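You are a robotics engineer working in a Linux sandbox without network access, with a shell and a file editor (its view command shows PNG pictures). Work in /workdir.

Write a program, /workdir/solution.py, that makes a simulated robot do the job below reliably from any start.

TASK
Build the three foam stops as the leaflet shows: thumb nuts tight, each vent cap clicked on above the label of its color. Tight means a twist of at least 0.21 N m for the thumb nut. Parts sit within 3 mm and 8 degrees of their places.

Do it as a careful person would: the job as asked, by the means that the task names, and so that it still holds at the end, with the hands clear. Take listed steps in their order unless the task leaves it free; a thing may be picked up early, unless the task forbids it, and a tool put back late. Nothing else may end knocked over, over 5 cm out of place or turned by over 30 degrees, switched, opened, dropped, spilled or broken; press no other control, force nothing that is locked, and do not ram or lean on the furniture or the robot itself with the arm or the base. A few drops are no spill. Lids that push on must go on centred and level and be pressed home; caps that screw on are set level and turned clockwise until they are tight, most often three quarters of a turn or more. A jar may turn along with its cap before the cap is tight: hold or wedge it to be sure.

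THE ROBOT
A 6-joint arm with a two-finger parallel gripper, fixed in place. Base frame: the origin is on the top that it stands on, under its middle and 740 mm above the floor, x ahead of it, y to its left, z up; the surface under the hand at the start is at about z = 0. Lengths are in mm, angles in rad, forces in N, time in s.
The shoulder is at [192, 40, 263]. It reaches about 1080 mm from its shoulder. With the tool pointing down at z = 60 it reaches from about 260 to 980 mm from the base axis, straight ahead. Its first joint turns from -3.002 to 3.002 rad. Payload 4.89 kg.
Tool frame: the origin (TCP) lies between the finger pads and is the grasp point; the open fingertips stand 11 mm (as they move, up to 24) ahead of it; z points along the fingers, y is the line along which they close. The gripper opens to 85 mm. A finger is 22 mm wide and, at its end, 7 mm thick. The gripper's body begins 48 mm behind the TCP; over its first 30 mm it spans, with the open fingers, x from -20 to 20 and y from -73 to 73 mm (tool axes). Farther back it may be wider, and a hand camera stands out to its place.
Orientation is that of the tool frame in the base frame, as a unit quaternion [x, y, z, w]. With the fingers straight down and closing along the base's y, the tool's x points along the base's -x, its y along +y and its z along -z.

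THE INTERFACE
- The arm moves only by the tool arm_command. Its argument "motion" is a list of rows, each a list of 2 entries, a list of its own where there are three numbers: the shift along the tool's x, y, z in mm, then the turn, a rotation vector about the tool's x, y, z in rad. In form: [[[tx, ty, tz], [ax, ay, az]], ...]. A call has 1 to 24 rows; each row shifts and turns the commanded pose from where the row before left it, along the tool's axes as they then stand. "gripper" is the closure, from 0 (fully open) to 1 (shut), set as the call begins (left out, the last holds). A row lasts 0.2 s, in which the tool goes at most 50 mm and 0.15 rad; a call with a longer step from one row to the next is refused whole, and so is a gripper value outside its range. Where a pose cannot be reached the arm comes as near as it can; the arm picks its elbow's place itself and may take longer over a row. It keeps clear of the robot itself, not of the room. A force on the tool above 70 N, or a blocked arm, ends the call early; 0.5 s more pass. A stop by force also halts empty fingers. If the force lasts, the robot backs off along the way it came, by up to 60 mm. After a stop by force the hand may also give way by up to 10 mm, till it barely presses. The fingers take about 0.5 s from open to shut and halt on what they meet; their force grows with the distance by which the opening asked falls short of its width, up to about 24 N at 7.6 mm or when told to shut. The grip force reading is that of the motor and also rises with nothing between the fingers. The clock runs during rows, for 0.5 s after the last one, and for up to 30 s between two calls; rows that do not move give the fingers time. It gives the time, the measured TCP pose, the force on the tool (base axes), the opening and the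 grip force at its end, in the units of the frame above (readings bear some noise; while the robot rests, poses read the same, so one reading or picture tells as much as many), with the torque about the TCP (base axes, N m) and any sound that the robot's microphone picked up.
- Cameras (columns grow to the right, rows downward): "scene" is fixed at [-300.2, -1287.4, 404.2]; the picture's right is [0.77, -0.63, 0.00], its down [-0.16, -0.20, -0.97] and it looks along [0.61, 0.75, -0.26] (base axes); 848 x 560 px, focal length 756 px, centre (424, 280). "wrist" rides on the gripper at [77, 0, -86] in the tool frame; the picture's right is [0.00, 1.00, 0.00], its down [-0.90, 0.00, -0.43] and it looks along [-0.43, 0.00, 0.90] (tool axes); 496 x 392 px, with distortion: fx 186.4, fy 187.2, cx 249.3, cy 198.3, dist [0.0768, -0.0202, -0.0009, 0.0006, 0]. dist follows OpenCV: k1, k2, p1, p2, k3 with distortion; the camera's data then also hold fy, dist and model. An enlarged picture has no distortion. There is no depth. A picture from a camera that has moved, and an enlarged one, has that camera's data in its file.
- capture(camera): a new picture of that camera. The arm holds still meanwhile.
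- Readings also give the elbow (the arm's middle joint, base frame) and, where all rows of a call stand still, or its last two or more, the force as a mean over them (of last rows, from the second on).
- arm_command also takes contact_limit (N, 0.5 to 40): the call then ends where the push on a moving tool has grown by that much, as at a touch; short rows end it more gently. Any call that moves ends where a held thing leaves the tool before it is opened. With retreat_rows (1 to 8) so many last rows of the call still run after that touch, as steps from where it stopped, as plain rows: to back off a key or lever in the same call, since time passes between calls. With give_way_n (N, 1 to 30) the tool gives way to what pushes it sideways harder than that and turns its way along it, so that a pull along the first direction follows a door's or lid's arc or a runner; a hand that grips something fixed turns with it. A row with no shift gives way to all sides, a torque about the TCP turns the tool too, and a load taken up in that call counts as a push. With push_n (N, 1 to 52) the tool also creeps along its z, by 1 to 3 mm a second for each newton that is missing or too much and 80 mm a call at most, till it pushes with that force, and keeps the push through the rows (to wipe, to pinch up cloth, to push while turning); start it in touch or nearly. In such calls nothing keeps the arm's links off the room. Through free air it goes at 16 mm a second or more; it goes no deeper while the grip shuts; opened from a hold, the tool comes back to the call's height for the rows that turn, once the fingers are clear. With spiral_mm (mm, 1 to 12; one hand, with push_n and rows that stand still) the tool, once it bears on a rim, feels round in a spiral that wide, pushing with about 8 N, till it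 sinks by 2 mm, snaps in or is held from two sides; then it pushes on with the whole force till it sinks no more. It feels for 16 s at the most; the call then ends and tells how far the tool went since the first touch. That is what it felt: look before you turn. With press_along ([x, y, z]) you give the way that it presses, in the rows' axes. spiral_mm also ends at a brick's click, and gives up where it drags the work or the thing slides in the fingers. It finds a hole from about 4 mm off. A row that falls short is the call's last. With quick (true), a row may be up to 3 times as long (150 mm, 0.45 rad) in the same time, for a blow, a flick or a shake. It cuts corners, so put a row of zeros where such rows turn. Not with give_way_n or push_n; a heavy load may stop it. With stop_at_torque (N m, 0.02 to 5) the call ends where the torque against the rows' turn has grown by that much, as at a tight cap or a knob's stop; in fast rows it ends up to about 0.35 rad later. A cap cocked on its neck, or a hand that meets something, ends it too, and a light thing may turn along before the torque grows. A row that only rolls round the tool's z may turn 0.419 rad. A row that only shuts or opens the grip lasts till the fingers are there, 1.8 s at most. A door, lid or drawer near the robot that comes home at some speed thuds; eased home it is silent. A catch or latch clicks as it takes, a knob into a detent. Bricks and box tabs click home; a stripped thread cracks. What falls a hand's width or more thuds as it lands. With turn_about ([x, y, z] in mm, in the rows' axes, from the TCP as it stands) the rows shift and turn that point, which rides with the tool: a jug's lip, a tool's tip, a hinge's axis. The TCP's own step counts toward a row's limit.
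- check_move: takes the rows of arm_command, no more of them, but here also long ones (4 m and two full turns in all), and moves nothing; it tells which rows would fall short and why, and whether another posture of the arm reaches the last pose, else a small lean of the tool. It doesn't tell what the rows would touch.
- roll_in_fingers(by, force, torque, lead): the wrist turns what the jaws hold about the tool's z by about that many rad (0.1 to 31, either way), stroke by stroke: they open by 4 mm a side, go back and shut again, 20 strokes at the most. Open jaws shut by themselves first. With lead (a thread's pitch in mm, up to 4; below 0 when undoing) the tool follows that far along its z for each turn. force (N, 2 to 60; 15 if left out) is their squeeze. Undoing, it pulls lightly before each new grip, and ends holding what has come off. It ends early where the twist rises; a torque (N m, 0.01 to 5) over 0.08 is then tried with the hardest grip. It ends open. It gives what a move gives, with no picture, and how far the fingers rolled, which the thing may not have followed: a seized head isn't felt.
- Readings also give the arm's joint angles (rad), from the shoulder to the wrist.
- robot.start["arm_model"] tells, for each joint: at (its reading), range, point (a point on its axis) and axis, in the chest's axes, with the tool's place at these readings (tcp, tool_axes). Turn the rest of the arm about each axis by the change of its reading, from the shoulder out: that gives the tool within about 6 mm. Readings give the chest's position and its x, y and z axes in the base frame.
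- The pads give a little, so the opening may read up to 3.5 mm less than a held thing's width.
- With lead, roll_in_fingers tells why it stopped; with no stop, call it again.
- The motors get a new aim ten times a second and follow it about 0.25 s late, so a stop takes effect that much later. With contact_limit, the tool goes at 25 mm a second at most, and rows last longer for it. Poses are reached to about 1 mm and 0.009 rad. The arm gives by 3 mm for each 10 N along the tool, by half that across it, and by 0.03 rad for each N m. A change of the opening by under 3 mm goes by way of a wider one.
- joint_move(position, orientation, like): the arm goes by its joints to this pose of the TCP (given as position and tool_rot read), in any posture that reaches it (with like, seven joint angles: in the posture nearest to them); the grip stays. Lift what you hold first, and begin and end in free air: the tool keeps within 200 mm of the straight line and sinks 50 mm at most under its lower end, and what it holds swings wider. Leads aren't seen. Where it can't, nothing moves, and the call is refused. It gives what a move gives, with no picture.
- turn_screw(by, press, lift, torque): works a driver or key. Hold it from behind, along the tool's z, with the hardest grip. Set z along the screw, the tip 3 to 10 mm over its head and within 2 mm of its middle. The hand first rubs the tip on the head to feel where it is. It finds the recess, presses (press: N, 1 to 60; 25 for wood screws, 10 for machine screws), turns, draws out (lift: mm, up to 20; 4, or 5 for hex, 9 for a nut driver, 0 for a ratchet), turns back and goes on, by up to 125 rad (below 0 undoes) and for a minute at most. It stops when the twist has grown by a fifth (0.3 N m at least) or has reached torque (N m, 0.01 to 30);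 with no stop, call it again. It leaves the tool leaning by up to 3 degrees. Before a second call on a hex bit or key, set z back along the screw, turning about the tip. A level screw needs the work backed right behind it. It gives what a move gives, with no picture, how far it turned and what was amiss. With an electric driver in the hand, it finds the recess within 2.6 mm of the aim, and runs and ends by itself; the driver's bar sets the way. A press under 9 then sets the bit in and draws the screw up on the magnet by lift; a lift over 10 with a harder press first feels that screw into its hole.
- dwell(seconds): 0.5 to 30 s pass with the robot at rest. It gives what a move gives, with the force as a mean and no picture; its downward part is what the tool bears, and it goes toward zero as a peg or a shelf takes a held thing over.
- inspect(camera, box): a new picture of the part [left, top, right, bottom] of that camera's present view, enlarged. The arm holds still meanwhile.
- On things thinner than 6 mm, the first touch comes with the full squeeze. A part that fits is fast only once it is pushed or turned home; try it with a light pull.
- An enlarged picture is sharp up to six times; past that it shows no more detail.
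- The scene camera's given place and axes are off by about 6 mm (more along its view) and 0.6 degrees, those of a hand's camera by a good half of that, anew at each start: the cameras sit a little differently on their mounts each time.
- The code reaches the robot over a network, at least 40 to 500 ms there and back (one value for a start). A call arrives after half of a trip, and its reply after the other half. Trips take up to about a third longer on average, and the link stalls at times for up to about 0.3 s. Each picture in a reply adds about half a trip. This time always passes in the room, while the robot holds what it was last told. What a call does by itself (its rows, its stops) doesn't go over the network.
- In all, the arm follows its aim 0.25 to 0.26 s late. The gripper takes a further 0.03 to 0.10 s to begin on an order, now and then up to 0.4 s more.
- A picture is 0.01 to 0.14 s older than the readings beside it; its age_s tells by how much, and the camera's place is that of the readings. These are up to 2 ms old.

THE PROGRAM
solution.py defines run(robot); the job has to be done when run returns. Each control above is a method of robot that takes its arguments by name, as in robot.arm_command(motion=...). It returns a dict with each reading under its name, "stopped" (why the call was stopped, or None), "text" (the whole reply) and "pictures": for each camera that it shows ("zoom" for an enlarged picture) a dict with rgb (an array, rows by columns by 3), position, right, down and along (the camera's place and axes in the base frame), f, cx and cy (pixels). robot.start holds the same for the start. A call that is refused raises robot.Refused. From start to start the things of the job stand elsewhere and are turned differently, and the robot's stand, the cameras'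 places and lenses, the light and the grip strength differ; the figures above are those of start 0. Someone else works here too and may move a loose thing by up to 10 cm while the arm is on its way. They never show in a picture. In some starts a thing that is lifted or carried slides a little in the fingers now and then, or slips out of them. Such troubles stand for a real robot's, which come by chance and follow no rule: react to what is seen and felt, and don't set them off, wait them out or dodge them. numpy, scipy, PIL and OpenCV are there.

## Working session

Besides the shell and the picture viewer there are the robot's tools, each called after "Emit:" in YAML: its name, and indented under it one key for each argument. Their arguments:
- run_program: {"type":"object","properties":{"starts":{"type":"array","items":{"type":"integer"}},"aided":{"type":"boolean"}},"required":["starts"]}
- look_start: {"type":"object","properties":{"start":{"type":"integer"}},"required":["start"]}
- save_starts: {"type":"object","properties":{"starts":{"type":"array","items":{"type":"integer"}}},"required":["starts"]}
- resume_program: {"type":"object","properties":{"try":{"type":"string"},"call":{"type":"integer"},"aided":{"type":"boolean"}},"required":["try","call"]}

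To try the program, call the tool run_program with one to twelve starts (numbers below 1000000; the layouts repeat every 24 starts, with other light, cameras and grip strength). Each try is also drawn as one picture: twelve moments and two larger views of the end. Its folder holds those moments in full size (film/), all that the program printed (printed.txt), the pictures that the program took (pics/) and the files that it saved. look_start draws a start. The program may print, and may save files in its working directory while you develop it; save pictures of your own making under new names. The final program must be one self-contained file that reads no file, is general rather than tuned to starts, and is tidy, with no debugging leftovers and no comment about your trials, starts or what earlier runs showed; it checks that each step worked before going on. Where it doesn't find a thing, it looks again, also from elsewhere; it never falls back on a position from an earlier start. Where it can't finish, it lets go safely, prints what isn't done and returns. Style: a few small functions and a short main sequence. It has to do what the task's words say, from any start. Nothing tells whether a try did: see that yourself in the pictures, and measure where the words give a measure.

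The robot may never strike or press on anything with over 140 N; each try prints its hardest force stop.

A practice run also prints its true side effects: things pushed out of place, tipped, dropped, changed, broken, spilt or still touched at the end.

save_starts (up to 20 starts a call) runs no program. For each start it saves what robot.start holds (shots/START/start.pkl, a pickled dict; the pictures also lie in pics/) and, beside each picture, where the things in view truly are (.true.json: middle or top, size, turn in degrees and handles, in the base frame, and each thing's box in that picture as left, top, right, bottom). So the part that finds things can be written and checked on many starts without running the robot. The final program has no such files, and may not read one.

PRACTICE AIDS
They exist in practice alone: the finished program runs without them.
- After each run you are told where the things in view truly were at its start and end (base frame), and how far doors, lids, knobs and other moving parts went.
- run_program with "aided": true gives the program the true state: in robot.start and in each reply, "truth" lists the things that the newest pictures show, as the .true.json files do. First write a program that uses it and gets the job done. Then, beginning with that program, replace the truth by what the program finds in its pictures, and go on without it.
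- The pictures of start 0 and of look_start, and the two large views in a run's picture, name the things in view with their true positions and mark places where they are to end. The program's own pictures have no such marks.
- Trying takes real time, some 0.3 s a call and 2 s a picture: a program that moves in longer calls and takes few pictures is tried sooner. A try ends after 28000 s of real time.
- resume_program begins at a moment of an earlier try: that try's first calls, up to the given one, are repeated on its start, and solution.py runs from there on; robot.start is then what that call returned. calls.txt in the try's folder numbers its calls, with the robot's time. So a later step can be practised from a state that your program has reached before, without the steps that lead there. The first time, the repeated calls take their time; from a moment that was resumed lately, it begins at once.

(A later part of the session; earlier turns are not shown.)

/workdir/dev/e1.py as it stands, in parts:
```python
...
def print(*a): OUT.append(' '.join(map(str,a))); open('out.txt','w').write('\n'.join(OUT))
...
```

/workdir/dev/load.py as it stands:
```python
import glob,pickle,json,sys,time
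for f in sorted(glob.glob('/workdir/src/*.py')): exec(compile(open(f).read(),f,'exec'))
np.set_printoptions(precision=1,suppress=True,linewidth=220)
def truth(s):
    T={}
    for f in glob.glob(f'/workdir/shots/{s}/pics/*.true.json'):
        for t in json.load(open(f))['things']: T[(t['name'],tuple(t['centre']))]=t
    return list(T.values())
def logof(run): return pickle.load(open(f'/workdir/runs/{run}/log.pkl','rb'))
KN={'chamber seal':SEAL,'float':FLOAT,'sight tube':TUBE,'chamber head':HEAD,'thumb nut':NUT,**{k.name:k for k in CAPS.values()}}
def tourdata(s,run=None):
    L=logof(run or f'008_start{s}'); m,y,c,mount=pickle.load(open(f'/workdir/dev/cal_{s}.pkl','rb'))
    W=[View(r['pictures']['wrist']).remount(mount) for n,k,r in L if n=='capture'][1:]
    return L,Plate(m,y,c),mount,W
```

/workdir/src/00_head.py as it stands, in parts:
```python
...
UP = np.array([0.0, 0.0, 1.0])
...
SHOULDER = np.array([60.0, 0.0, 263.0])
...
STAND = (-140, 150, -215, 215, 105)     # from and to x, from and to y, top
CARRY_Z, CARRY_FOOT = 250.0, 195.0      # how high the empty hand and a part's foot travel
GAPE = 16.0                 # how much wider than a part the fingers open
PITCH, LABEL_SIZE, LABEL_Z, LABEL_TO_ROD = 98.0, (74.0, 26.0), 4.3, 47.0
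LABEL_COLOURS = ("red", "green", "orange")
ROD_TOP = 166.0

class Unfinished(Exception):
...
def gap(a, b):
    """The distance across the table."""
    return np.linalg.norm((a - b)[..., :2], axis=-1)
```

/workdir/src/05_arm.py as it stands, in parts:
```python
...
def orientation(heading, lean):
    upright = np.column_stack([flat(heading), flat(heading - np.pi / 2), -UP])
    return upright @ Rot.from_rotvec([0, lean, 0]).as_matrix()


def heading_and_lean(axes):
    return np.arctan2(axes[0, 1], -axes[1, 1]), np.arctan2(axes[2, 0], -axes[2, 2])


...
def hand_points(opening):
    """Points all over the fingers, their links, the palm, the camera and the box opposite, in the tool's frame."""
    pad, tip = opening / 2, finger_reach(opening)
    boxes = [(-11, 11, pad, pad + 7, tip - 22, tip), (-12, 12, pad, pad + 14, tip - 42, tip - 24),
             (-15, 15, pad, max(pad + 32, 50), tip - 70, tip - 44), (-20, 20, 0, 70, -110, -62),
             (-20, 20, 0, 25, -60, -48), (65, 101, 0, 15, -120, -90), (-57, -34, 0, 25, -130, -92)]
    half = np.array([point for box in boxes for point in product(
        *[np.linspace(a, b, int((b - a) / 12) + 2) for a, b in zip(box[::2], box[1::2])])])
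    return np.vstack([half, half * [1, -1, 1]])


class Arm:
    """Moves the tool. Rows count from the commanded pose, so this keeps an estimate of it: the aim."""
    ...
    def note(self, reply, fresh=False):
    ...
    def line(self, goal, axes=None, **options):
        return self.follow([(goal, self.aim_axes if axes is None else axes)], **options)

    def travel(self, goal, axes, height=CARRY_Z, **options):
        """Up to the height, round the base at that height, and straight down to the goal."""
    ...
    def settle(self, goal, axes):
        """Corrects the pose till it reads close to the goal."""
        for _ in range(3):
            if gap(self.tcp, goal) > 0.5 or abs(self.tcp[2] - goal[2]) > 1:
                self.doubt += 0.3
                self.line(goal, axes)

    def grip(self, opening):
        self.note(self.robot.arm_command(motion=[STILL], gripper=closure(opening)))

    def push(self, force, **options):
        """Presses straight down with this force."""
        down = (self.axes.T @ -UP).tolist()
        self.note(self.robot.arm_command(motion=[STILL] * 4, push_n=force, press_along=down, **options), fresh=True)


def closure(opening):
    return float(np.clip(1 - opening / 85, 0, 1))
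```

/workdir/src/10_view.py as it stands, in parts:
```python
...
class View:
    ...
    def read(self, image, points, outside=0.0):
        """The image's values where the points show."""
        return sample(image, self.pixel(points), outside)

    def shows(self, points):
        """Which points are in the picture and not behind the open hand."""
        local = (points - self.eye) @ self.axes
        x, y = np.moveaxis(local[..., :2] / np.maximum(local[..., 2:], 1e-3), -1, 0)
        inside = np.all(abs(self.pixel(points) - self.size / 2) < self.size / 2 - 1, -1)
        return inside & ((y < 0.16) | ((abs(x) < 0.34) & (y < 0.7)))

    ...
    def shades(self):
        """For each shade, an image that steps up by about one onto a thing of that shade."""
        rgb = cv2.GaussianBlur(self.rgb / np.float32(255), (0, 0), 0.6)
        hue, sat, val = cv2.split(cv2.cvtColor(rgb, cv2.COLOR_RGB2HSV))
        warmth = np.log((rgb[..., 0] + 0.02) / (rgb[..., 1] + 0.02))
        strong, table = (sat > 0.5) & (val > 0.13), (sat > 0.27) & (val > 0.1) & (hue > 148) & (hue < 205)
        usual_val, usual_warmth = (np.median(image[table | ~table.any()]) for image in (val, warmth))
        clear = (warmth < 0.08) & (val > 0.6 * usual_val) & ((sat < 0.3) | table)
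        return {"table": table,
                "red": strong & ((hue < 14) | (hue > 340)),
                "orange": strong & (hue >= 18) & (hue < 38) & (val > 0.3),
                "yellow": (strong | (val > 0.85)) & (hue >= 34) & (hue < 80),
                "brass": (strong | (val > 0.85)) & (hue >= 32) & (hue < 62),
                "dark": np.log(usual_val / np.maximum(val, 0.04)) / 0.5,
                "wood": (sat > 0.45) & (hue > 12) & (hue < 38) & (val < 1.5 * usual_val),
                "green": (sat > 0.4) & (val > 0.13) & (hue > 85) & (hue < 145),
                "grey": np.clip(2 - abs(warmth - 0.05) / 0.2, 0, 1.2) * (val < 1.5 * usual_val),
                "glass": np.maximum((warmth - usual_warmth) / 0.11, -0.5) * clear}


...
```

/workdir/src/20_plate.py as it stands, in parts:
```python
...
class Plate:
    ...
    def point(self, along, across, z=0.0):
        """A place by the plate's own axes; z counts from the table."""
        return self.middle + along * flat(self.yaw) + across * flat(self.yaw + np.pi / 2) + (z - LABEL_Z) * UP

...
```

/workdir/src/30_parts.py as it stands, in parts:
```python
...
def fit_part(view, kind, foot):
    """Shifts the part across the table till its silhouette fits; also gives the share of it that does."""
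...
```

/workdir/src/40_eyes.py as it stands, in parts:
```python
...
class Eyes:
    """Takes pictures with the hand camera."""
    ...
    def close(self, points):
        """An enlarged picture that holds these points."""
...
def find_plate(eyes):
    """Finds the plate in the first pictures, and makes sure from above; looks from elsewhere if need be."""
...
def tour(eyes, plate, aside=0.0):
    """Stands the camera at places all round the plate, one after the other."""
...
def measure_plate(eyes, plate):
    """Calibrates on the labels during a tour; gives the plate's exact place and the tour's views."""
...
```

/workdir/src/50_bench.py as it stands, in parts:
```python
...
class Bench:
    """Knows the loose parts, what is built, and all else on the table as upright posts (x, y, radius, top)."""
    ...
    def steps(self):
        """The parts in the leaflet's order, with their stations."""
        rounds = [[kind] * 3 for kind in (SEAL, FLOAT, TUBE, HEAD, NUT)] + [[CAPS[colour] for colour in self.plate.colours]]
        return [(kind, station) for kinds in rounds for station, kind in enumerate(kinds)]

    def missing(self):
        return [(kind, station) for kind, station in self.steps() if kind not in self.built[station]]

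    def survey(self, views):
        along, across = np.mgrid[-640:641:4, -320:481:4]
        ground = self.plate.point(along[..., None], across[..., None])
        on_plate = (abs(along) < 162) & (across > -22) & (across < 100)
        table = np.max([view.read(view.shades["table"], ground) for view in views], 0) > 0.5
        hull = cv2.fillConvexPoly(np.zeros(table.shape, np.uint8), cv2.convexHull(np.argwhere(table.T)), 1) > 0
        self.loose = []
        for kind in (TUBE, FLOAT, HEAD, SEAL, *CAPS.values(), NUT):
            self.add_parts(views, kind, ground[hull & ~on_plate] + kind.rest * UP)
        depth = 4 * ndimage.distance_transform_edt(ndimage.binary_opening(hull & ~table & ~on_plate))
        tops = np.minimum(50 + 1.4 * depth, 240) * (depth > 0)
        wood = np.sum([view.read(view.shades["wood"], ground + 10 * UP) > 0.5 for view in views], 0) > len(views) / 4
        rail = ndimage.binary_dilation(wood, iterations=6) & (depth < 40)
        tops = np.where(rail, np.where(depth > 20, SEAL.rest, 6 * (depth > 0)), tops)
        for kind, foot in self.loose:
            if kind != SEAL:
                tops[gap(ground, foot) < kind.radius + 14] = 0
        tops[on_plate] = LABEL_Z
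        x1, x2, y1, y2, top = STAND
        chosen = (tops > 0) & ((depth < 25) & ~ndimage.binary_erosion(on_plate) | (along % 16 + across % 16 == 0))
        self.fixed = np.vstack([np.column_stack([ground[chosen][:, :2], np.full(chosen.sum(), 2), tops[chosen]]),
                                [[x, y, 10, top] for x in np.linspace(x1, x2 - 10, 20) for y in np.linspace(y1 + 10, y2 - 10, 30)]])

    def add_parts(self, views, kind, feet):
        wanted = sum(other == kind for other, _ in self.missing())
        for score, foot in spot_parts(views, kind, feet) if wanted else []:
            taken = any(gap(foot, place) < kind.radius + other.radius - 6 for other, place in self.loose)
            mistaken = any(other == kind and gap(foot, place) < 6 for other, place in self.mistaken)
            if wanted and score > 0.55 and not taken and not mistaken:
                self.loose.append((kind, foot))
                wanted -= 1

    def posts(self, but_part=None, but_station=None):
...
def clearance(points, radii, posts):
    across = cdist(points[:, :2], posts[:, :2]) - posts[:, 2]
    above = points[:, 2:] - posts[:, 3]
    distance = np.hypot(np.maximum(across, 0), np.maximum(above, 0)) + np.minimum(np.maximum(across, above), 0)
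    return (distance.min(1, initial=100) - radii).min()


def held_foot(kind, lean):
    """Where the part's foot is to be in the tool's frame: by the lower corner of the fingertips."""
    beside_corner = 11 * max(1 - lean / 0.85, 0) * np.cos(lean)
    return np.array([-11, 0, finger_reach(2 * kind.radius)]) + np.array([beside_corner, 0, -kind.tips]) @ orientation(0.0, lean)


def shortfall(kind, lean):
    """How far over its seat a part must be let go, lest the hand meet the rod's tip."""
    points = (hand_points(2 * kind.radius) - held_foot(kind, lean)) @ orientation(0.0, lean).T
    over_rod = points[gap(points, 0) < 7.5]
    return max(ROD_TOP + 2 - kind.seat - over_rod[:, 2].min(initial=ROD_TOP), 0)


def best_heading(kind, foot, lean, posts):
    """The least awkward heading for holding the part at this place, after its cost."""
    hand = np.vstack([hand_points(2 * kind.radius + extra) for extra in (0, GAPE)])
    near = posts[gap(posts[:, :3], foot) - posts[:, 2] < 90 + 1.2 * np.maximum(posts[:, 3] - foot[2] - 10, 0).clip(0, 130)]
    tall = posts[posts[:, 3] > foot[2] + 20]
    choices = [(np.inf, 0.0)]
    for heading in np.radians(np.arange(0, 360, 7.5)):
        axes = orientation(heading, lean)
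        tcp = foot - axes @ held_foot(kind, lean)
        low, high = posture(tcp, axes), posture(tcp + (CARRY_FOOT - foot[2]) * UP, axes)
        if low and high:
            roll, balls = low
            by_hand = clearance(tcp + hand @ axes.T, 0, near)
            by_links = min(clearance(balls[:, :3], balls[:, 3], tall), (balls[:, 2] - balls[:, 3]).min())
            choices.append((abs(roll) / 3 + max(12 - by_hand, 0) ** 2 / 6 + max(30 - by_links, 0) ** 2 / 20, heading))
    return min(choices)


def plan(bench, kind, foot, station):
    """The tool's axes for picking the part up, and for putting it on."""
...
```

View /workdir/dev/m1.png

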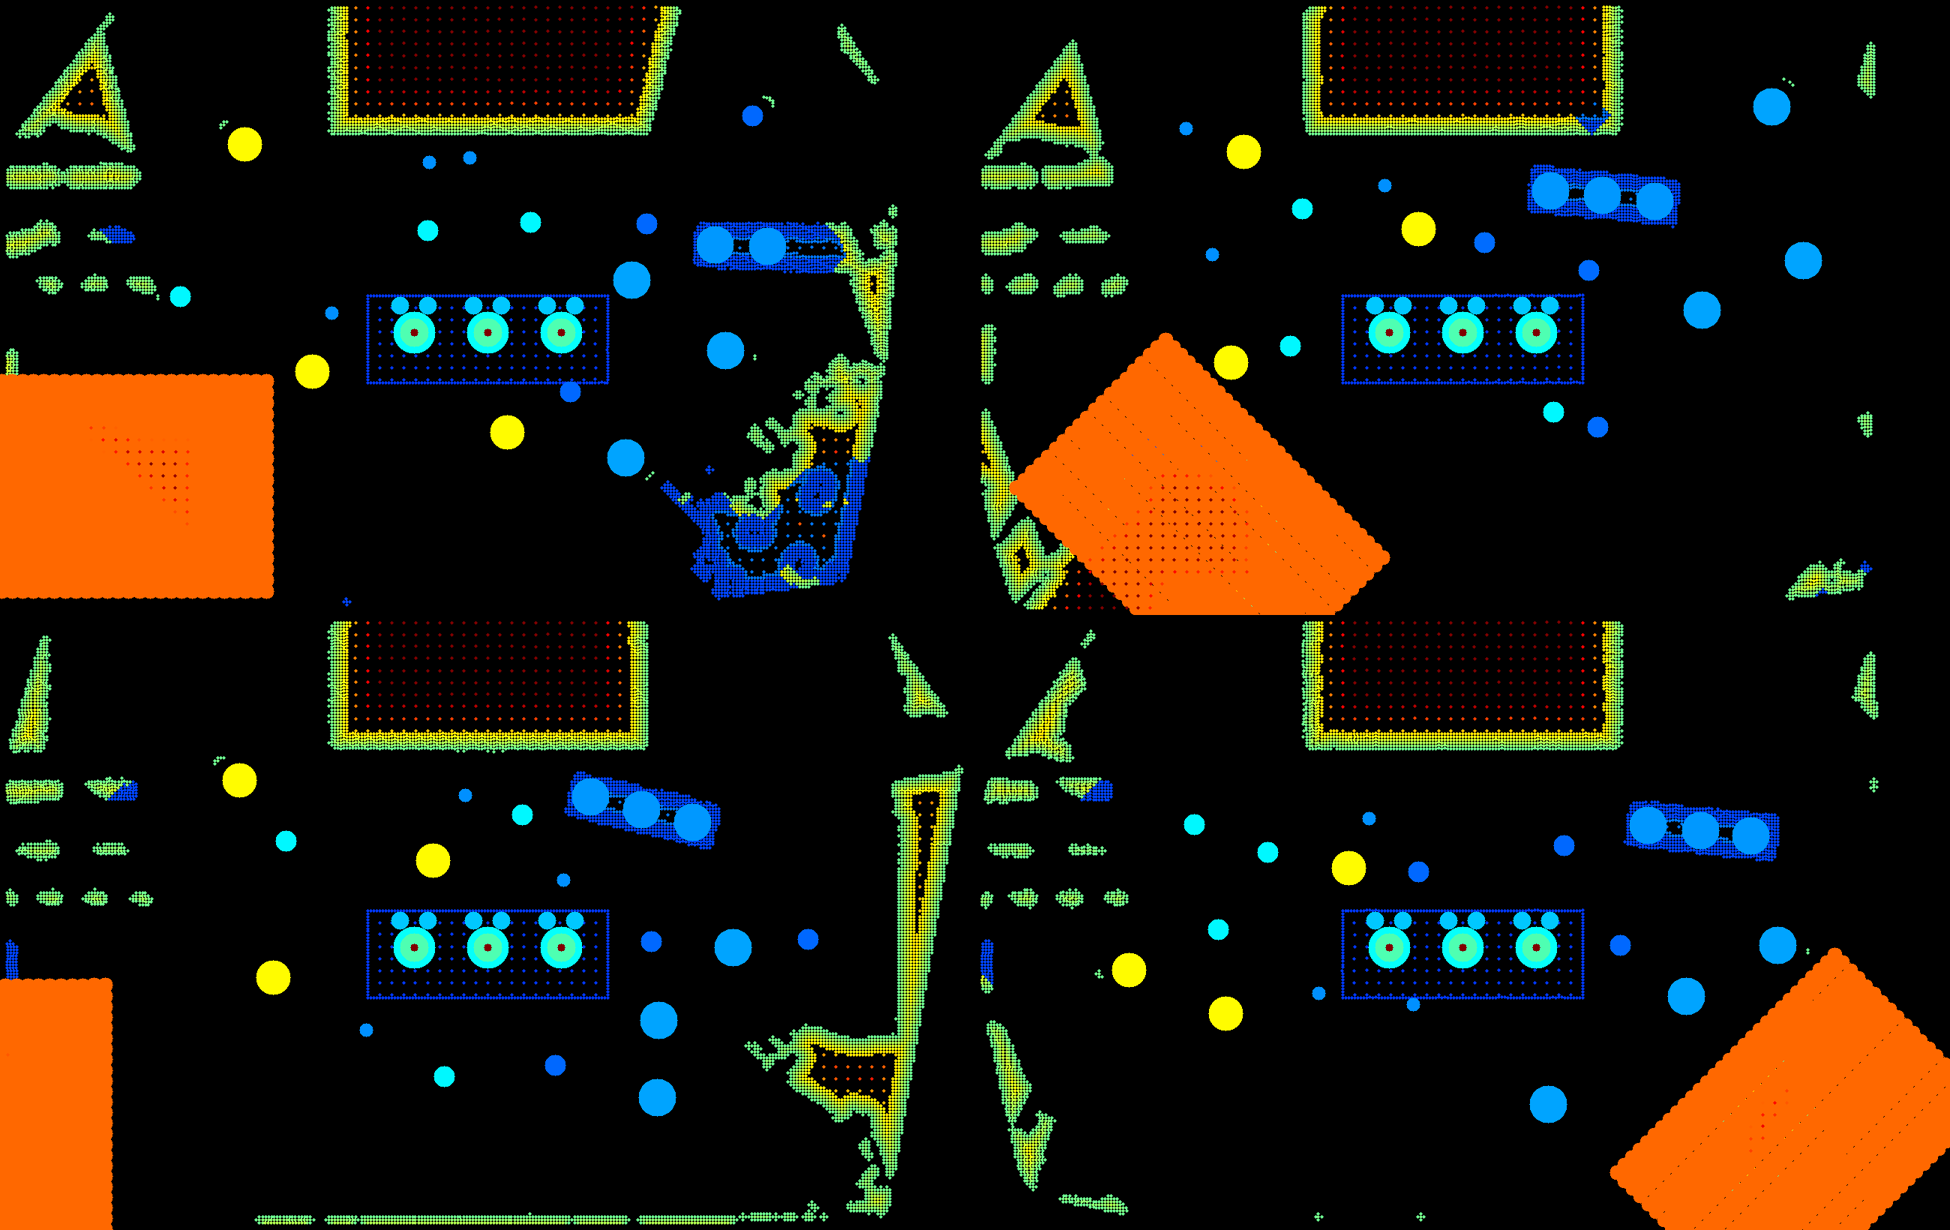

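```bash
cd /workdir && python - <<'E'
p='/workdir/src/50_bench.py'; s=open(p).read()
a=s.index('    def survey'); b=s.index('    def add_parts')
s=s[:a]+'''    def survey(self, views):
        along, across = np.mgrid[-640:641:4, -320:481:4]
        ground = self.plate.point(along[..., None], across[..., None])
        plate = (abs(along) < 160) & (across > -20) & (across < 98)
        shown = [view.shows(ground) for view in views]
        bare, wood = (sum(seen & (view.read(view.shades[shade], ground) > 0.5) for view, seen in zip(views, shown))
                      for shade in ("table", "wood"))
        table = cv2.fillConvexPoly(np.zeros(bare.shape, np.uint8), cv2.convexHull(np.argwhere(bare.T)), 1) > 0
        self.loose = []
        for kind in (TUBE, FLOAT, HEAD, SEAL, *CAPS.values(), NUT):
            self.add_parts(views, kind, ground[table & ~plate] + kind.rest * UP)
        covered = table & ~plate & (bare == 0)
        for kind, foot in self.loose:
            covered &= (gap(ground, foot) > kind.radius + 14) | (kind == SEAL)
        depth = 4 * ndimage.distance_transform_edt(ndimage.binary_opening(covered, np.ones((3, 3))))
        patches, count = ndimage.label(depth)
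        rail = (patches > 0) & (ndimage.mean(wood / np.maximum(sum(shown), 1), patches, range(count + 1))[patches] > 0.3)
        tops = np.select([plate, rail, depth > 0], [LABEL_Z, SEAL.rest * (depth > 20), np.minimum(50 + 1.4 * depth, 240)])
        chosen = (tops > 0) & (~ndimage.binary_erosion(tops > 0) | (along % 16 + across % 16 == 0))
        x1, x2, y1, y2, top = STAND
        self.fixed = np.vstack([np.column_stack([ground[chosen][:, :2], np.full(chosen.sum(), 2), tops[chosen]]),
                                [[x, y, 15, top] for x in np.linspace(x1, x2 - 15, 12) for y in np.linspace(y1 + 15, y2 - 15, 24)]])

'''+s[b:]
s=s.replace('''    hand = np.vstack([hand_points(2 * kind.radius + extra) for extra in (0, GAPE)])
''','''    hand = hand_points(2 * kind.radius + GAPE) + [0, 0, 2]
''')
s=s.replace('''    distance = np.hypot(np.maximum(across, 0), np.maximum(above, 0)) + np.minimum(np.maximum(across, above), 0)
    return (distance.min(1, initial=100) - radii).min()''','''    distance = np.maximum(np.maximum(across, above), 0.7 * (across + above))
    return (distance.min(1, initial=100) - radii).min()''').replace("0.7 * (across + above))","0.7 * (across + above))")
open(p,'w').write(s)
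p='/workdir/src/10_view.py'; s=open(p).read()
s=s.replace('''"table": table,''','''"table": (sat > 0.12) & (val > 0.08) & (hue > 140) & (hue < 210),''')
open(p,'w').write(s)
p='/workdir/src/05_arm.py'; s=open(p).read()
s=s.replace("(65, 101, 0, 15, -120, -90)","(65, 101, 0, 15, -120, -84)")
open(p,'w').write(s)
E
cat > src/60_build.py <<'E'


# ---------------------------------------------------------------- building

class Setback(Exception):
    """A step went wrong in a way that another go may mend."""


def bounds(kind, foot, margin):
    reach = kind.radius + margin
    return foot + np.array(list(product((-reach, reach), (-reach, reach), (0, kind.height))))


def holds(arm, kind):
    return -4 < arm.opening - 2 * kind.radius < 2


def pick(bench, kind, foot, axes):
    """Grips the part and lifts it; gives the place of its foot in the tool's frame."""
    arm, held = bench.eyes.arm, held_foot(kind, heading_and_lean(axes)[1])
    hover = (kind.height - kind.tips + 40) * UP
    if not arm.travel(foot - axes @ held + hover, axes, gripper=closure(2 * kind.radius + GAPE)):
        raise Setback(f"the hand did not get over the {kind.name}")
    exact, share = fit_part(bench.eyes.close(bounds(kind, foot, 12)), kind, foot)
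    if share < 0.6:
        bench.mistaken.append((kind, foot))
        raise Setback(f"the {kind.name} is not where it was")
    goal = exact - axes @ held
    arm.line(goal + hover - 25 * UP, axes)
    if not arm.line(goal, axes, contact_limit=6):
        raise Setback(f"the fingers met something by the {kind.name}")
    arm.settle(goal, axes)
    arm.grip(0)
    if not holds(arm, kind):
        raise Setback(f"the fingers missed the {kind.name}")
    held = (exact - arm.tcp) @ axes * [1, 0, 1]
    bench.loose = [(other, place) for other, place in bench.loose if place is not foot]
    return held


def lower(arm, goal, axes):
    """Goes down to the goal or to a firm touch; gives by how much it fell short."""
    arm.line(goal, axes, contact_limit=12)
    return arm.tcp[2] - goal[2]


def put(bench, kind, station, axes, held):
    """Carries the held part to its rod and lowers it onto its seat."""
    arm, rod = bench.eyes.arm, bench.plate.rod(station)

    def at(z):
        return rod + z * UP - axes @ held

    if not arm.travel(at(ROD_TOP + 6), axes, height=at(CARRY_FOOT)[2]) or not holds(arm, kind):
        raise Setback(f"the {kind.name} slipped out of the fingers")
    arm.settle(at(ROD_TOP + 6), axes)
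    bench.eyes.close(bounds(kind, rod + ROD_TOP * UP, 12))
    depth = max(kind.seat + shortfall(kind, heading_and_lean(axes)[1]), SPIGOT_TOP + 4 if kind in (SEAL, TUBE) else 0)
    if lower(arm, at(depth + 3), axes) > 4:
        arm.push(10, spiral_mm=4)
        lower(arm, np.r_[arm.tcp[:2], at(depth)[2]], axes)
    if kind in (SEAL, TUBE):
        arm.settle(at(depth), axes)
    lower(arm, np.r_[arm.aim[:2], at(kind.seat + shortfall(kind, heading_and_lean(axes)[1]) - 2)[2]], axes)
    if kind in CAPS.values():
        arm.push(15)
    arm.grip(2 * kind.radius + 12)
    arm.line(arm.aim + 25 * UP, axes)
    bench.eyes.close(bounds(kind, rod + kind.seat * UP, 12))
    bench.built[station].append(kind)


def tighten(bench, station):
    arm, rod = bench.eyes.arm, bench.plate.rod(station)
    axes = orientation(best_heading(NUT, rod + NUT.seat * UP, 0.0, bench.posts(but_station=station))[1], 0.0)
    goal = rod + (NUT.seat + 1) * UP - axes @ held_foot(NUT, 0.0)
    arm.travel(goal + 30 * UP, axes, gripper=closure(2 * NUT.radius + 12))
    arm.line(goal, axes, contact_limit=8)
    arm.settle(goal, axes)
    for _ in range(6):
        arm.note(arm.robot.roll_in_fingers(by=25, lead=1.0, torque=0.3), fresh=True)
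        if "torque asked for" in arm.reply["text"]:
            return


def fit(bench, kind, station):
    places = sorted((foot for other, foot in bench.loose if other == kind), key=lambda foot: gap(foot, SHOULDER))
    if not places:
        raise Setback(f"no {kind.name} was found")
    _, pick_axes, put_axes = plan(bench, kind, places[0], station)
    if pick_axes is None:
        raise Unfinished(f"a {kind.name} lies out of reach")
    put(bench, kind, station, put_axes, pick(bench, kind, places[0], pick_axes))
    if kind == NUT:
        tighten(bench, station)


def run(robot):
    eyes = Eyes(Arm(robot))
    bench = Bench(eyes, *measure_plate(eyes, find_plate(eyes)))
    for kind, station in bench.steps():
        for attempt in range(3):
            try:
                fit(bench, kind, station)
                break
            except Setback as setback:
                print(setback)
                eyes.arm.grip(eyes.arm.opening + 12)
                bench.survey(list(tour(eyes, bench.plate, 0.15 * attempt)))
    eyes.arm.line(eyes.arm.aim + 100 * UP)
E
sed -i 's/^ROD_TOP = 166.0/ROD_TOP, SPIGOT_TOP = 166.0, 50.0/' src/00_head.py
python dev/t_bench.py
```

```text
start 0 15.6s 2168 17
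  seal             [ 321.6 -803.5   15.1] r 845 cost 4.8 [-135.    28.6] [157.5  28.6] 0.6s
  none seal
  thumb nut        [ 126.1 -610.     0.1] r 614 cost 11.4 [ 0.  22.9] [90.  22.9] 2.0s
  thumb nut        [ 493.6 -853.     0.1] r 957 cost 3.8 [-22.5  17.2] [90.  17.2] 0.5s
start 6 15.0s 2145 18
  sight tube       [180.8 121.9   0.2] r 172 cost 4.1 [-172.5   22.9] [150.   22.9] 0.6s
start 7 13.0s 2016 18
  head             [976.7 254.    0. ] r 951 cost 3.7 [60.  17.2] [-172.5   17.2] 0.5s
  thumb nut        [1077.2  264.9    0. ] r 1051 cost 8.0 [30.  40.1] [165.   40.1] 1.6s
start 10 11.4s 1910 18
  head             [241.3 -26.6   0.1] r 183 cost 4.1 [150.   22.9] [-172.5   22.9] 0.6s
  head             [ 202.4 -161.     0.1] r 215 cost 3.2 [150.   17.2] [180.   17.2] 0.4s
  red vent cap     [490.3 238.5   0.1] r 492 cost 9.0 [-45.   22.9] [172.5  22.9] 2.1s
seal [67, 64, 63, 60, 0, 6, 0, 0]
float [33, 30, 27, 26, 0, 0, 0, 0]
sight tube [0, 0, 0, 0, 0, 0, 0, 0]
head [0, 0, 0, 0, 0, 0, 0, 0]
```

```bash
cd /workdir && sed -i 's/^CARRY_Z, CARRY_FOOT = 250.0/CARRY_Z, CARRY_FOOT = 225.0/' src/00_head.py && cat > dev/hook.py <<'E'

import pickle, time, traceback
_PLAIN=('clock','position','tool_rot','ft_force','wrist_torque','opening','grasp_force','joint','elbow','chest','picture','zoom','wrist:','scene:','truth')
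class Spy:
    """dev: logs every call"""
    def __init__(s,robot): s.r=robot; s.start=robot.start; s.Refused=robot.Refused; s.L=[('start',{},robot.start)]; s.out=[]; s.clock=0; s.truth=[]; s.notes=[]
    def __getattr__(s,name):
        def call(**kw):
            r=getattr(s.r,name)(**kw); s.L.append((name,kw,r)); s.clock=r.get('clock',s.clock) or s.clock
            s.truth=r.get('truth') or s.truth
            if name not in ('capture','inspect'):
                odd=[l[:150] for l in r['text'].splitlines() if not l.startswith(_PLAIN)]
                if odd: log('   !',name,'|'.join(odd),np.array(r.get('ft_force',0)))
            return r
        return call
    def save(s):
        pickle.dump(s.L,open('log.pkl','wb')); pickle.dump(s.notes,open('notes.pkl','wb')); open('out.txt','w').write('\n'.join(s.out)+'\n')
SPY=None
def log(*a):
    np.set_printoptions(precision=1,suppress=True,linewidth=250)
    SPY.out.append(f'[{len(SPY.L)-1} {SPY.clock:.0f}s] '+' '.join(f'{x:.2f}' if isinstance(x,float) else str(x) for x in a))
def keep(tag,**kw): SPY.notes.append((tag,len(SPY.L)-1,kw))
def spied(main):
    def run(robot):
        global SPY; SPY=Spy(robot)
        try: main(SPY)
        except Exception: log(traceback.format_exc()); print('CRASH')
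        finally: SPY.save()
    return run
def after(owner,name,fn):
    ns=globals() if owner is None else None
    old=ns[name] if ns else getattr(owner,name)
    def new(*a,**k):
        try: r=old(*a,**k)
        except Exception as e:
            if type(e).__name__ in ('Setback','Unfinished') and not hasattr(e,'logged'): e.logged=1; log('   SETBACK',name,e)
            raise
        fn(r,*a,**k); return r
    if ns: ns[name]=new
    else: setattr(owner,name,new)
_N={'seal':'chamber seal','head':'chamber head'}
def true_near(kind,foot):
    c=[t for t in SPY.truth if t['name']==_N.get(kind.name,kind.name)]
    if not c: return '-'
    t=min(c,key=lambda t:np.linalg.norm(np.array(t['centre'])-foot-kind.height/2*UP))
    d=np.array(t['centre'])-foot-kind.height/2*UP
    return f"true-est {np.round(d,1)} tilt {t['tilt']}" if np.linalg.norm(d)<130 else '-'
E
cat > dev/trace.py <<'E'
after(None,'calibrate',lambda r,*a:(log('plate',r[0].middle,np.degrees(r[0].yaw),r[1],r[2]),keep('cal',middle=r[0].middle,yaw=r[0].yaw,colours=r[0].colours,mount=r[1])))
after(Bench,'survey',lambda r,b,v:log('survey',len(v),'views',len(b.loose),'of',len(b.missing())))
after(None,'plan',lambda r,b,k,f,s:log('==',k.name,s,f,'cost',float(r[0]),*[np.degrees(heading_and_lean(a)).round() for a in r[1:] if a is not None]))
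after(None,'fit_part',lambda r,v,k,f:(log('   fit',r[0]-f,float(r[1]),true_near(k,r[0])),keep('fit',kind=k.name,foot=f)))
after(None,'pick',lambda r,b,k,f,a:(log('   held',r-held_foot(k,heading_and_lean(a)[1]),'opening',b.eyes.arm.opening),keep('pick',kind=k.name,held=r)))
after(None,'lower',lambda r,arm,g,a:log('   lower short',float(r),'off',(arm.tcp-g)[:2],np.array(arm.reply['ft_force'])))
after(Arm,'push',lambda r,arm,*a,**k:log('   push',a,k,arm.tcp))
after(None,'put',lambda r,b,k,s,a,h:(log('   put',true_near(k,b.plate.rod(s)+k.seat*UP)),keep('put',kind=k.name,station=s)))
_close=Eyes.close
def _c(self,points):
    v=_close(self,points); keep('close',tcp=self.arm.tcp,axes=self.arm.axes,opening=self.arm.opening); return v
Eyes.close=_c
_tighten=tighten
def tighten(bench,station):
    if station in TIGHTEN: _tighten(bench,station); log('   tightened, foot z',float(bench.eyes.arm.tcp[2]))
run=spied(run)
E
cat > dev/build.sh <<'E'
#!/bin/bash
cd /workdir
if [ -z "$1" ]; then cat src/*.py > solution.py; else (cat src/*.py dev/hook.py; echo "$2"; cat $1) > solution.py; fi
python -c "exec(open('/workdir/solution.py').read())" && wc -l solution.py
E
chmod +x dev/build.sh; dev/build.sh dev/trace.py "TIGHTEN=(0,)"
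```

```text
802 solution.py
```

Emit:
run_program:
  starts: [0,1,2,6,7,9]
  aided: true

```text
start 0: the program ran to its end; ended at 898 s after 463 calls; force stops 0; side effects: none; picture: runs/009_start0/film.png
truly, at the start (base frame, mm): chamber seal middle [321.0, -804.0, 18.0], turned -92.0 degrees; float middle [352.0, -558.0, 18.0], turned -156.0 degrees; sight tube middle [71.0, -526.0, 40.0], turned 137.0 degrees; chamber head middle [37.0, -684.0, 11.0], turned -155.0 degrees; chamber seal middle [319.0, -874.0, 18.0], turned -92.0 degrees; float middle [340.0, -421.0, 18.0], turned -112.0 degrees; sight tube middle [152.0, -265.0, 40.0], turned -145.0 degrees; chamber head middle [181.0, -818.0, 11.0], turned 111.0 degrees; chamber seal middle [317.0, -944.0, 18.0], turned -92.0 degrees; float middle [253.0, -91.0, 18.0], turned 5.0 degrees; sight tube middle [458.0, -177.0, 40.0], turned -85.0 degrees; chamber head middle [276.0, -694.0, 11.0], turned -177.0 degrees; thumb nut middle [351.0, -713.0, 7.0], turned -94.0 degrees; orange vent cap middle [230.0, -293.0, 10.0], turned 151.0 degrees; thumb nut middle [125.0, -611.0, 7.0], turned -95.0 degrees; green vent cap middle [437.0, -476.0, 10.0], turned 66.0 degrees
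truly, at the end (base frame, mm): chamber seal middle [206.0, -403.0, 40.0], turned -159.0 degrees; float middle [204.0, -597.0, 68.0], turned -171.0 degrees; sight tube middle [206.0, -500.0, 83.0], turned 152.0 degrees; chamber head middle [206.0, -402.0, 126.0], turned -150.0 degrees; chamber seal middle [205.0, -500.0, 41.0], turned -171.0 degrees; float middle [206.0, -500.0, 68.0], turned -60.0 degrees; sight tube middle [205.0, -403.0, 83.0], turned -138.0 degrees; chamber head middle [206.0, -598.0, 126.0], turned 110.0 degrees; chamber seal middle [205.0, -598.0, 41.0], turned 119.0 degrees; float middle [206.0, -402.0, 68.0], turned 49.0 degrees; sight tube middle [205.0, -598.0, 83.0], turned -130.0 degrees; chamber head middle [206.0, -500.0, 126.0], turned 158.0 degrees; thumb nut middle [205.0, -500.0, 149.0], turned -106.0 degrees; orange vent cap middle [205.0, -402.0, 166.0], turned 145.0 degrees; thumb nut middle [205.0, -402.0, 143.0], turned -40.0 degrees; green vent cap middle [205.0, -500.0, 166.0], turned -24.0 degrees
no sight tube was found
no sight tube was found
the fingers missed the head
the thumb nut is not where it was
the thumb nut is not where it was

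start 1: the program ran to its end; ended at 1099 s after 477 calls; force stops 0; side effects: none; picture: runs/009_start1/film.png
truly, at the start (base frame, mm): chamber seal middle [342.0, -750.0, 18.0], turned -77.0 degrees; float middle [375.0, -391.0, 18.0], turned 92.0 degrees; sight tube middle [114.0, -260.0, 40.0], turned 179.0 degrees; chamber head middle [414.0, -498.0, 11.0], turned 136.0 degrees; chamber seal middle [358.0, -818.0, 18.0], turned -77.0 degrees; float middle [338.0, -470.0, 18.0], turned 85.0 degrees; sight tube middle [261.0, -186.0, 40.0], turned 65.0 degrees; chamber head middle [320.0, -607.0, 11.0], turned 33.0 degrees; chamber seal middle [373.0, -886.0, 18.0], turned -77.0 degrees; float middle [56.0, -447.0, 18.0], turned 166.0 degrees; sight tube middle [460.0, -241.0, 40.0], turned -98.0 degrees; chamber head middle [44.0, -649.0, 11.0], turned 126.0 degrees; thumb nut middle [201.0, -887.0, 7.0], turned 179.0 degrees; orange vent cap middle [401.0, -166.0, 10.0], turned 152.0 degrees; thumb nut middle [267.0, -433.0, 7.0], turned -61.0 degrees; green vent cap middle [345.0, -248.0, 10.0], turned 125.0 degrees
truly, at the end (base frame, mm): chamber seal middle [205.0, -402.0, 40.0], turned 20.0 degrees; float middle [205.0, -499.0, 68.0], turned 125.0 degrees; sight tube middle [204.0, -402.0, 83.0], turned 179.0 degrees; chamber head middle [428.0, -363.0, 11.0], turned -156.0 degrees; chamber seal middle [205.0, -500.0, 41.0], turned -168.0 degrees; float middle [204.0, -599.0, 68.0], turned 70.0 degrees; sight tube middle [204.0, -500.0, 83.0], turned 50.0 degrees; chamber head middle [204.0, -500.0, 126.0], turned 17.0 degrees; chamber seal middle [213.0, -751.0, 3.0], turned -19.0 degrees; float middle [204.0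, -402.0, 68.0], turned -120.0 degrees; sight tube middle [205.0, -598.0, 78.0], turned -143.0 degrees; chamber head middle [204.0, -402.0, 126.0], turned 141.0 degrees; thumb nut middle [205.0, -598.0, 149.0], turned 179.0 degrees; orange vent cap middle [205.0, -402.0, 166.0], turned 108.0 degrees; thumb nut middle [205.0, -402.0, 143.0], turned 176.0 degrees; green vent cap middle [205.0, -500.0, 166.0], turned 115.0 degrees
the seal slipped out of the fingers
the seal is not where it was
no seal was found
the head slipped out of the fingers
the head is not where it was
no head was found
no head was found
no head was found
the red vent cap slipped out of the fingers
CRASH

start 2: the program ran to its end; ended at 792 s after 342 calls; force stops 1, the hardest at 70 N; side effects: none; picture: runs/009_start2/film.png
truly, at the start (base frame, mm): chamber seal middle [857.0, -205.0, 18.0], turned -46.0 degrees; float middle [389.0, 184.0, 18.0], turned -179.0 degrees; sight tube middle [702.0, -105.0, 40.0], turned 39.0 degrees; chamber head middle [718.0, -200.0, 11.0], turned 79.0 degrees; chamber seal middle [906.0, -255.0, 18.0], turned -46.0 degrees; float middle [339.0, -259.0, 18.0], turned -34.0 degrees; sight tube middle [433.0, 123.0, 40.0], turned -41.0 degrees; chamber head middle [831.0, -503.0, 11.0], turned 2.0 degrees; chamber seal middle [954.0, -306.0, 18.0], turned -46.0 degrees; float middle [390.0, -18.0, 18.0], turned -111.0 degrees; sight tube middle [277.0, -218.0, 40.0], turned 44.0 degrees; chamber head middle [777.0, -332.0, 11.0], turned 78.0 degrees; thumb nut middle [572.0, -428.0, 7.0], turned 63.0 degrees; orange vent cap middle [442.0, -309.0, 10.0], turned -140.0 degrees; thumb nut middle [1035.0, -339.0, 7.0], turned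 143.0 degrees; green vent cap middle [633.0, -69.0, 10.0], turned 150.0 degrees
truly, at the end (base frame, mm): chamber seal middle [500.0, -139.0, 40.0], turned 52.0 degrees; float middle [569.0, -208.0, 68.0], turned 135.0 degrees; sight tube middle [638.0, -278.0, 83.0], turned 25.0 degrees; chamber head middle [500.0, -139.0, 126.0], turned 70.0 degrees; chamber seal middle [569.0, -209.0, 41.0], turned -127.0 degrees; float middle [639.0, -278.0, 68.0], turned -12.0 degrees; sight tube middle [569.0, -208.0, 83.0], turned -76.0 degrees; chamber head middle [639.0, -277.0, 126.0], turned 122.0 degrees; chamber seal middle [638.0, -277.0, 41.0], turned 178.0 degrees; float middle [501.0, -139.0, 68.0], turned -58.0 degrees; sight tube middle [499.0, -139.0, 83.0], turned 68.0 degrees; chamber head middle [569.0, -208.0, 126.0], turned 78.0 degrees; thumb nut middle [500.0, -139.0, 143.0], turned 45.0 degrees; orange vent cap middle [500.0, -139.0, 166.0], turned -125.0 degrees; thumb nut middle [639.0, -278.0, 149.0], turned -83.0 degrees; green vent cap middle [569.0, -209.0, 166.0], turned 133.0 degrees
the thumb nut is not where it was

start 6: the program ran to its end; ended at 1128 s after 477 calls; force stops 0; side effects: none; picture: runs/009_start6/film.png
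truly, at the start (base frame, mm): chamber seal middle [645.0, -16.0, 18.0], turned -51.0 degrees; float middle [438.0, -229.0, 18.0], turned -154.0 degrees; sight tube middle [484.0, 70.0, 40.0], turned -144.0 degrees; chamber head middle [675.0, -272.0, 11.0], turned -12.0 degrees; chamber seal middle [689.0, -71.0, 18.0], turned -51.0 degrees; float middle [393.0, 200.0, 18.0], turned -53.0 degrees; sight tube middle [182.0, 123.0, 40.0], turned 56.0 degrees; chamber head middle [819.0, -320.0, 11.0], turned -31.0 degrees; chamber seal middle [733.0, -125.0, 18.0], turned -51.0 degrees; float middle [252.0, 82.0, 18.0], turned -95.0 degrees; sight tube middle [391.0, 308.0, 40.0], turned -1.0 degrees; chamber head middle [934.0, -145.0, 11.0], turned 134.0 degrees; thumb nut middle [606.0, -127.0, 7.0], turned 105.0 degrees; orange vent cap middle [493.0, 144.0, 10.0], turned 5.0 degrees; thumb nut middle [534.0, -3.0, 7.0], turned 127.0 degrees; green vent cap middle [359.0, 386.0, 10.0], turned 136.0 degrees
truly, at the end (base frame, mm): chamber seal middle [359.0, 2.0, 41.0], turned 32.0 degrees; float middle [497.0, -137.0, 68.0], turned -142.0 degrees; sight tube middle [484.0, 70.0, 40.0], turned -144.0 degrees; chamber head middle [359.0, 2.0, 97.0], turned -7.0 degrees; chamber seal middle [427.0, -67.0, 41.0], turned 10.0 degrees; float middle [427.0, -67.0, 68.0], turned -38.0 degrees; sight tube middle [182.0, 123.0, 40.0], turned 56.0 degrees; chamber head middle [428.0, -67.0, 97.0], turned -32.0 degrees; chamber seal middle [497.0, -136.0, 41.0], turned -59.0 degrees; float middle [359.0, 2.0, 68.0], turned -72.0 degrees; sight tube middle [391.0, 308.0, 40.0], turned -1.0 degrees; chamber head middle [497.0, -136.0, 97.0], turned 111.0 degrees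; thumb nut middle [497.0, -136.0, 149.0], turned 33.0 degrees; orange vent cap middle [359.0, 2.0, 166.0], turned -61.0 degrees; thumb nut middle [359.0, 2.0, 143.0], turned 111.0 degrees; green vent cap middle [428.0, -67.0, 166.0], turned 44.0 degrees
the hand did not get over the sight tube
the hand did not get over the sight tube
the hand did not get over the sight tube
the hand did not get over the sight tube
the hand did not get over the sight tube
the hand did not get over the sight tube
the hand did not get over the sight tube
the hand did not get over the sight tube
the hand did not get over the sight tube

start 7: the program ran to its end; ended at 757 s after 387 calls; force stops 0; side effects: none; picture: runs/009_start7/film.png
truly, at the start (base frame, mm): chamber seal middle [788.0, 454.0, 18.0], turned -13.0 degrees; float middle [592.0, 83.0, 18.0], turned 96.0 degrees; sight tube middle [364.0, 215.0, 40.0], turned -43.0 degrees; chamber head middle [876.0, 55.0, 11.0], turned -113.0 degrees; chamber seal middle [856.0, 438.0, 18.0], turned -13.0 degrees; float middle [382.0, 396.0, 18.0], turned -56.0 degrees; sight tube middle [577.0, 371.0, 40.0], turned 156.0 degrees; chamber head middle [879.0, 158.0, 11.0], turned 164.0 degrees; chamber seal middle [924.0, 422.0, 18.0], turned -13.0 degrees; float middle [696.0, 432.0, 18.0], turned 90.0 degrees; sight tube middle [320.0, 479.0, 40.0], turned -21.0 degrees; chamber head middle [978.0, 256.0, 11.0], turned -152.0 degrees; thumb nut middle [870.0, 262.0, 7.0], turned -105.0 degrees; orange vent cap middle [751.0, 345.0, 10.0], turned -69.0 degrees; thumb nut middle [1079.0, 266.0, 7.0], turned 7.0 degrees; green vent cap middle [620.0, 457.0, 10.0], turned -12.0 degrees
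truly, at the end (base frame, mm): chamber seal middle [552.0, 255.0, 40.0], turned 100.0 degrees; float middle [651.0, 255.0, 68.0], turned 170.0 degrees; sight tube middle [552.0, 256.0, 83.0], turned -42.0 degrees; chamber head middle [552.0, 256.0, 126.0], turned -90.0 degrees; chamber seal middle [651.0, 255.0, 41.0], turned -79.0 degrees; float middle [552.0, 255.0, 68.0], turned -26.0 degrees; sight tube middle [747.0, 255.0, 83.0], turned 141.0 degrees; chamber head middle [650.0, 254.0, 126.0], turned 180.0 degrees; chamber seal middle [748.0, 255.0, 41.0], turned -157.0 degrees; float middle [749.0, 254.0, 68.0], turned 89.0 degrees; sight tube middle [650.0, 254.0, 83.0], turned -51.0 degrees; chamber head middle [747.0, 255.0, 126.0], turned -25.0 degrees; thumb nut middle [650.0, 255.0, 149.0], turned -120.0 degrees; orange vent cap middle [552.0, 255.0, 166.0], turned -98.0 degrees; thumb nut middle [748.0, 255.0, 149.0], turned 145.0 degrees; green vent cap middle [650.0, 255.0, 166.0], turned -35.0 degrees
the fingers missed the float

start 9: the program ran to its end; ended at 896 s after 429 calls; force stops 0; side effects: none; picture: runs/009_start9/film.png
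truly, at the start (base frame, mm): chamber seal middle [403.0, -603.0, 18.0], turned -68.0 degrees; float middle [112.0, -287.0, 18.0], turned -118.0 degrees; sight tube middle [51.0, -310.0, 40.0], turned 11.0 degrees; chamber head middle [451.0, -370.0, 11.0], turned -27.0 degrees; chamber seal middle [429.0, -668.0, 18.0], turned -68.0 degrees; float middle [255.0, -155.0, 18.0], turned 110.0 degrees; sight tube middle [367.0, -343.0, 40.0], turned 7.0 degrees; chamber head middle [319.0, -555.0, 11.0], turned -170.0 degrees; chamber seal middle [456.0, -733.0, 18.0], turned -68.0 degrees; float middle [426.0, -20.0, 18.0], turned 116.0 degrees; sight tube middle [419.0, -137.0, 40.0], turned 134.0 degrees; chamber head middle [572.0, -722.0, 11.0], turned -177.0 degrees; thumb nut middle [368.0, -417.0, 7.0], turned -133.0 degrees; orange vent cap middle [442.0, 28.0, 10.0], turned -15.0 degrees; thumb nut middle [91.0, -591.0, 7.0], turned -144.0 degrees; green vent cap middle [247.0, -38.0, 10.0], turned -42.0 degrees
truly, at the end (base frame, mm): chamber seal middle [255.0, -252.0, 41.0], turned -14.0 degrees; float middle [255.0, -349.0, 68.0], turned -102.0 degrees; sight tube middle [255.0, -350.0, 83.0], turned -19.0 degrees; chamber head middle [256.0, -252.0, 97.0], turned -59.0 degrees; chamber seal middle [255.0, -349.0, 41.0], turned -23.0 degrees; float middle [255.0, -251.0, 68.0], turned 111.0 degrees; sight tube middle [367.0, -343.0, 40.0], turned 7.0 degrees; chamber head middle [255.0, -350.0, 126.0], turned -170.0 degrees; chamber seal middle [255.0, -448.0, 41.0], turned 66.0 degrees; float middle [256.0, -447.0, 68.0], turned 57.0 degrees; sight tube middle [255.0, -449.0, 83.0], turned 96.0 degrees; chamber head middle [256.0, -449.0,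 126.0], turned 160.0 degrees; thumb nut middle [255.0, -252.0, 143.0], turned -136.0 degrees; orange vent cap middle [255.0, -252.0, 166.0], turned -76.0 degrees; thumb nut middle [255.0, -350.0, 149.0], turned -128.0 degrees; green vent cap middle [255.0, -350.0, 166.0], turned -79.0 degrees
the hand did not get over the sight tube
the fingers met something by the sight tube
no sight tube was found
the hand did not get over the sight tube
the fingers met something by the sight tube
```

```bash
cd /workdir; ls runs
```

```text
001_start0
003_start0
004_start0
005_start0
006_start0
007_start0
008_start0
008_start10
008_start6
008_start7
009_start0
009_start1
009_start2
009_start6
009_start7
009_start9
```

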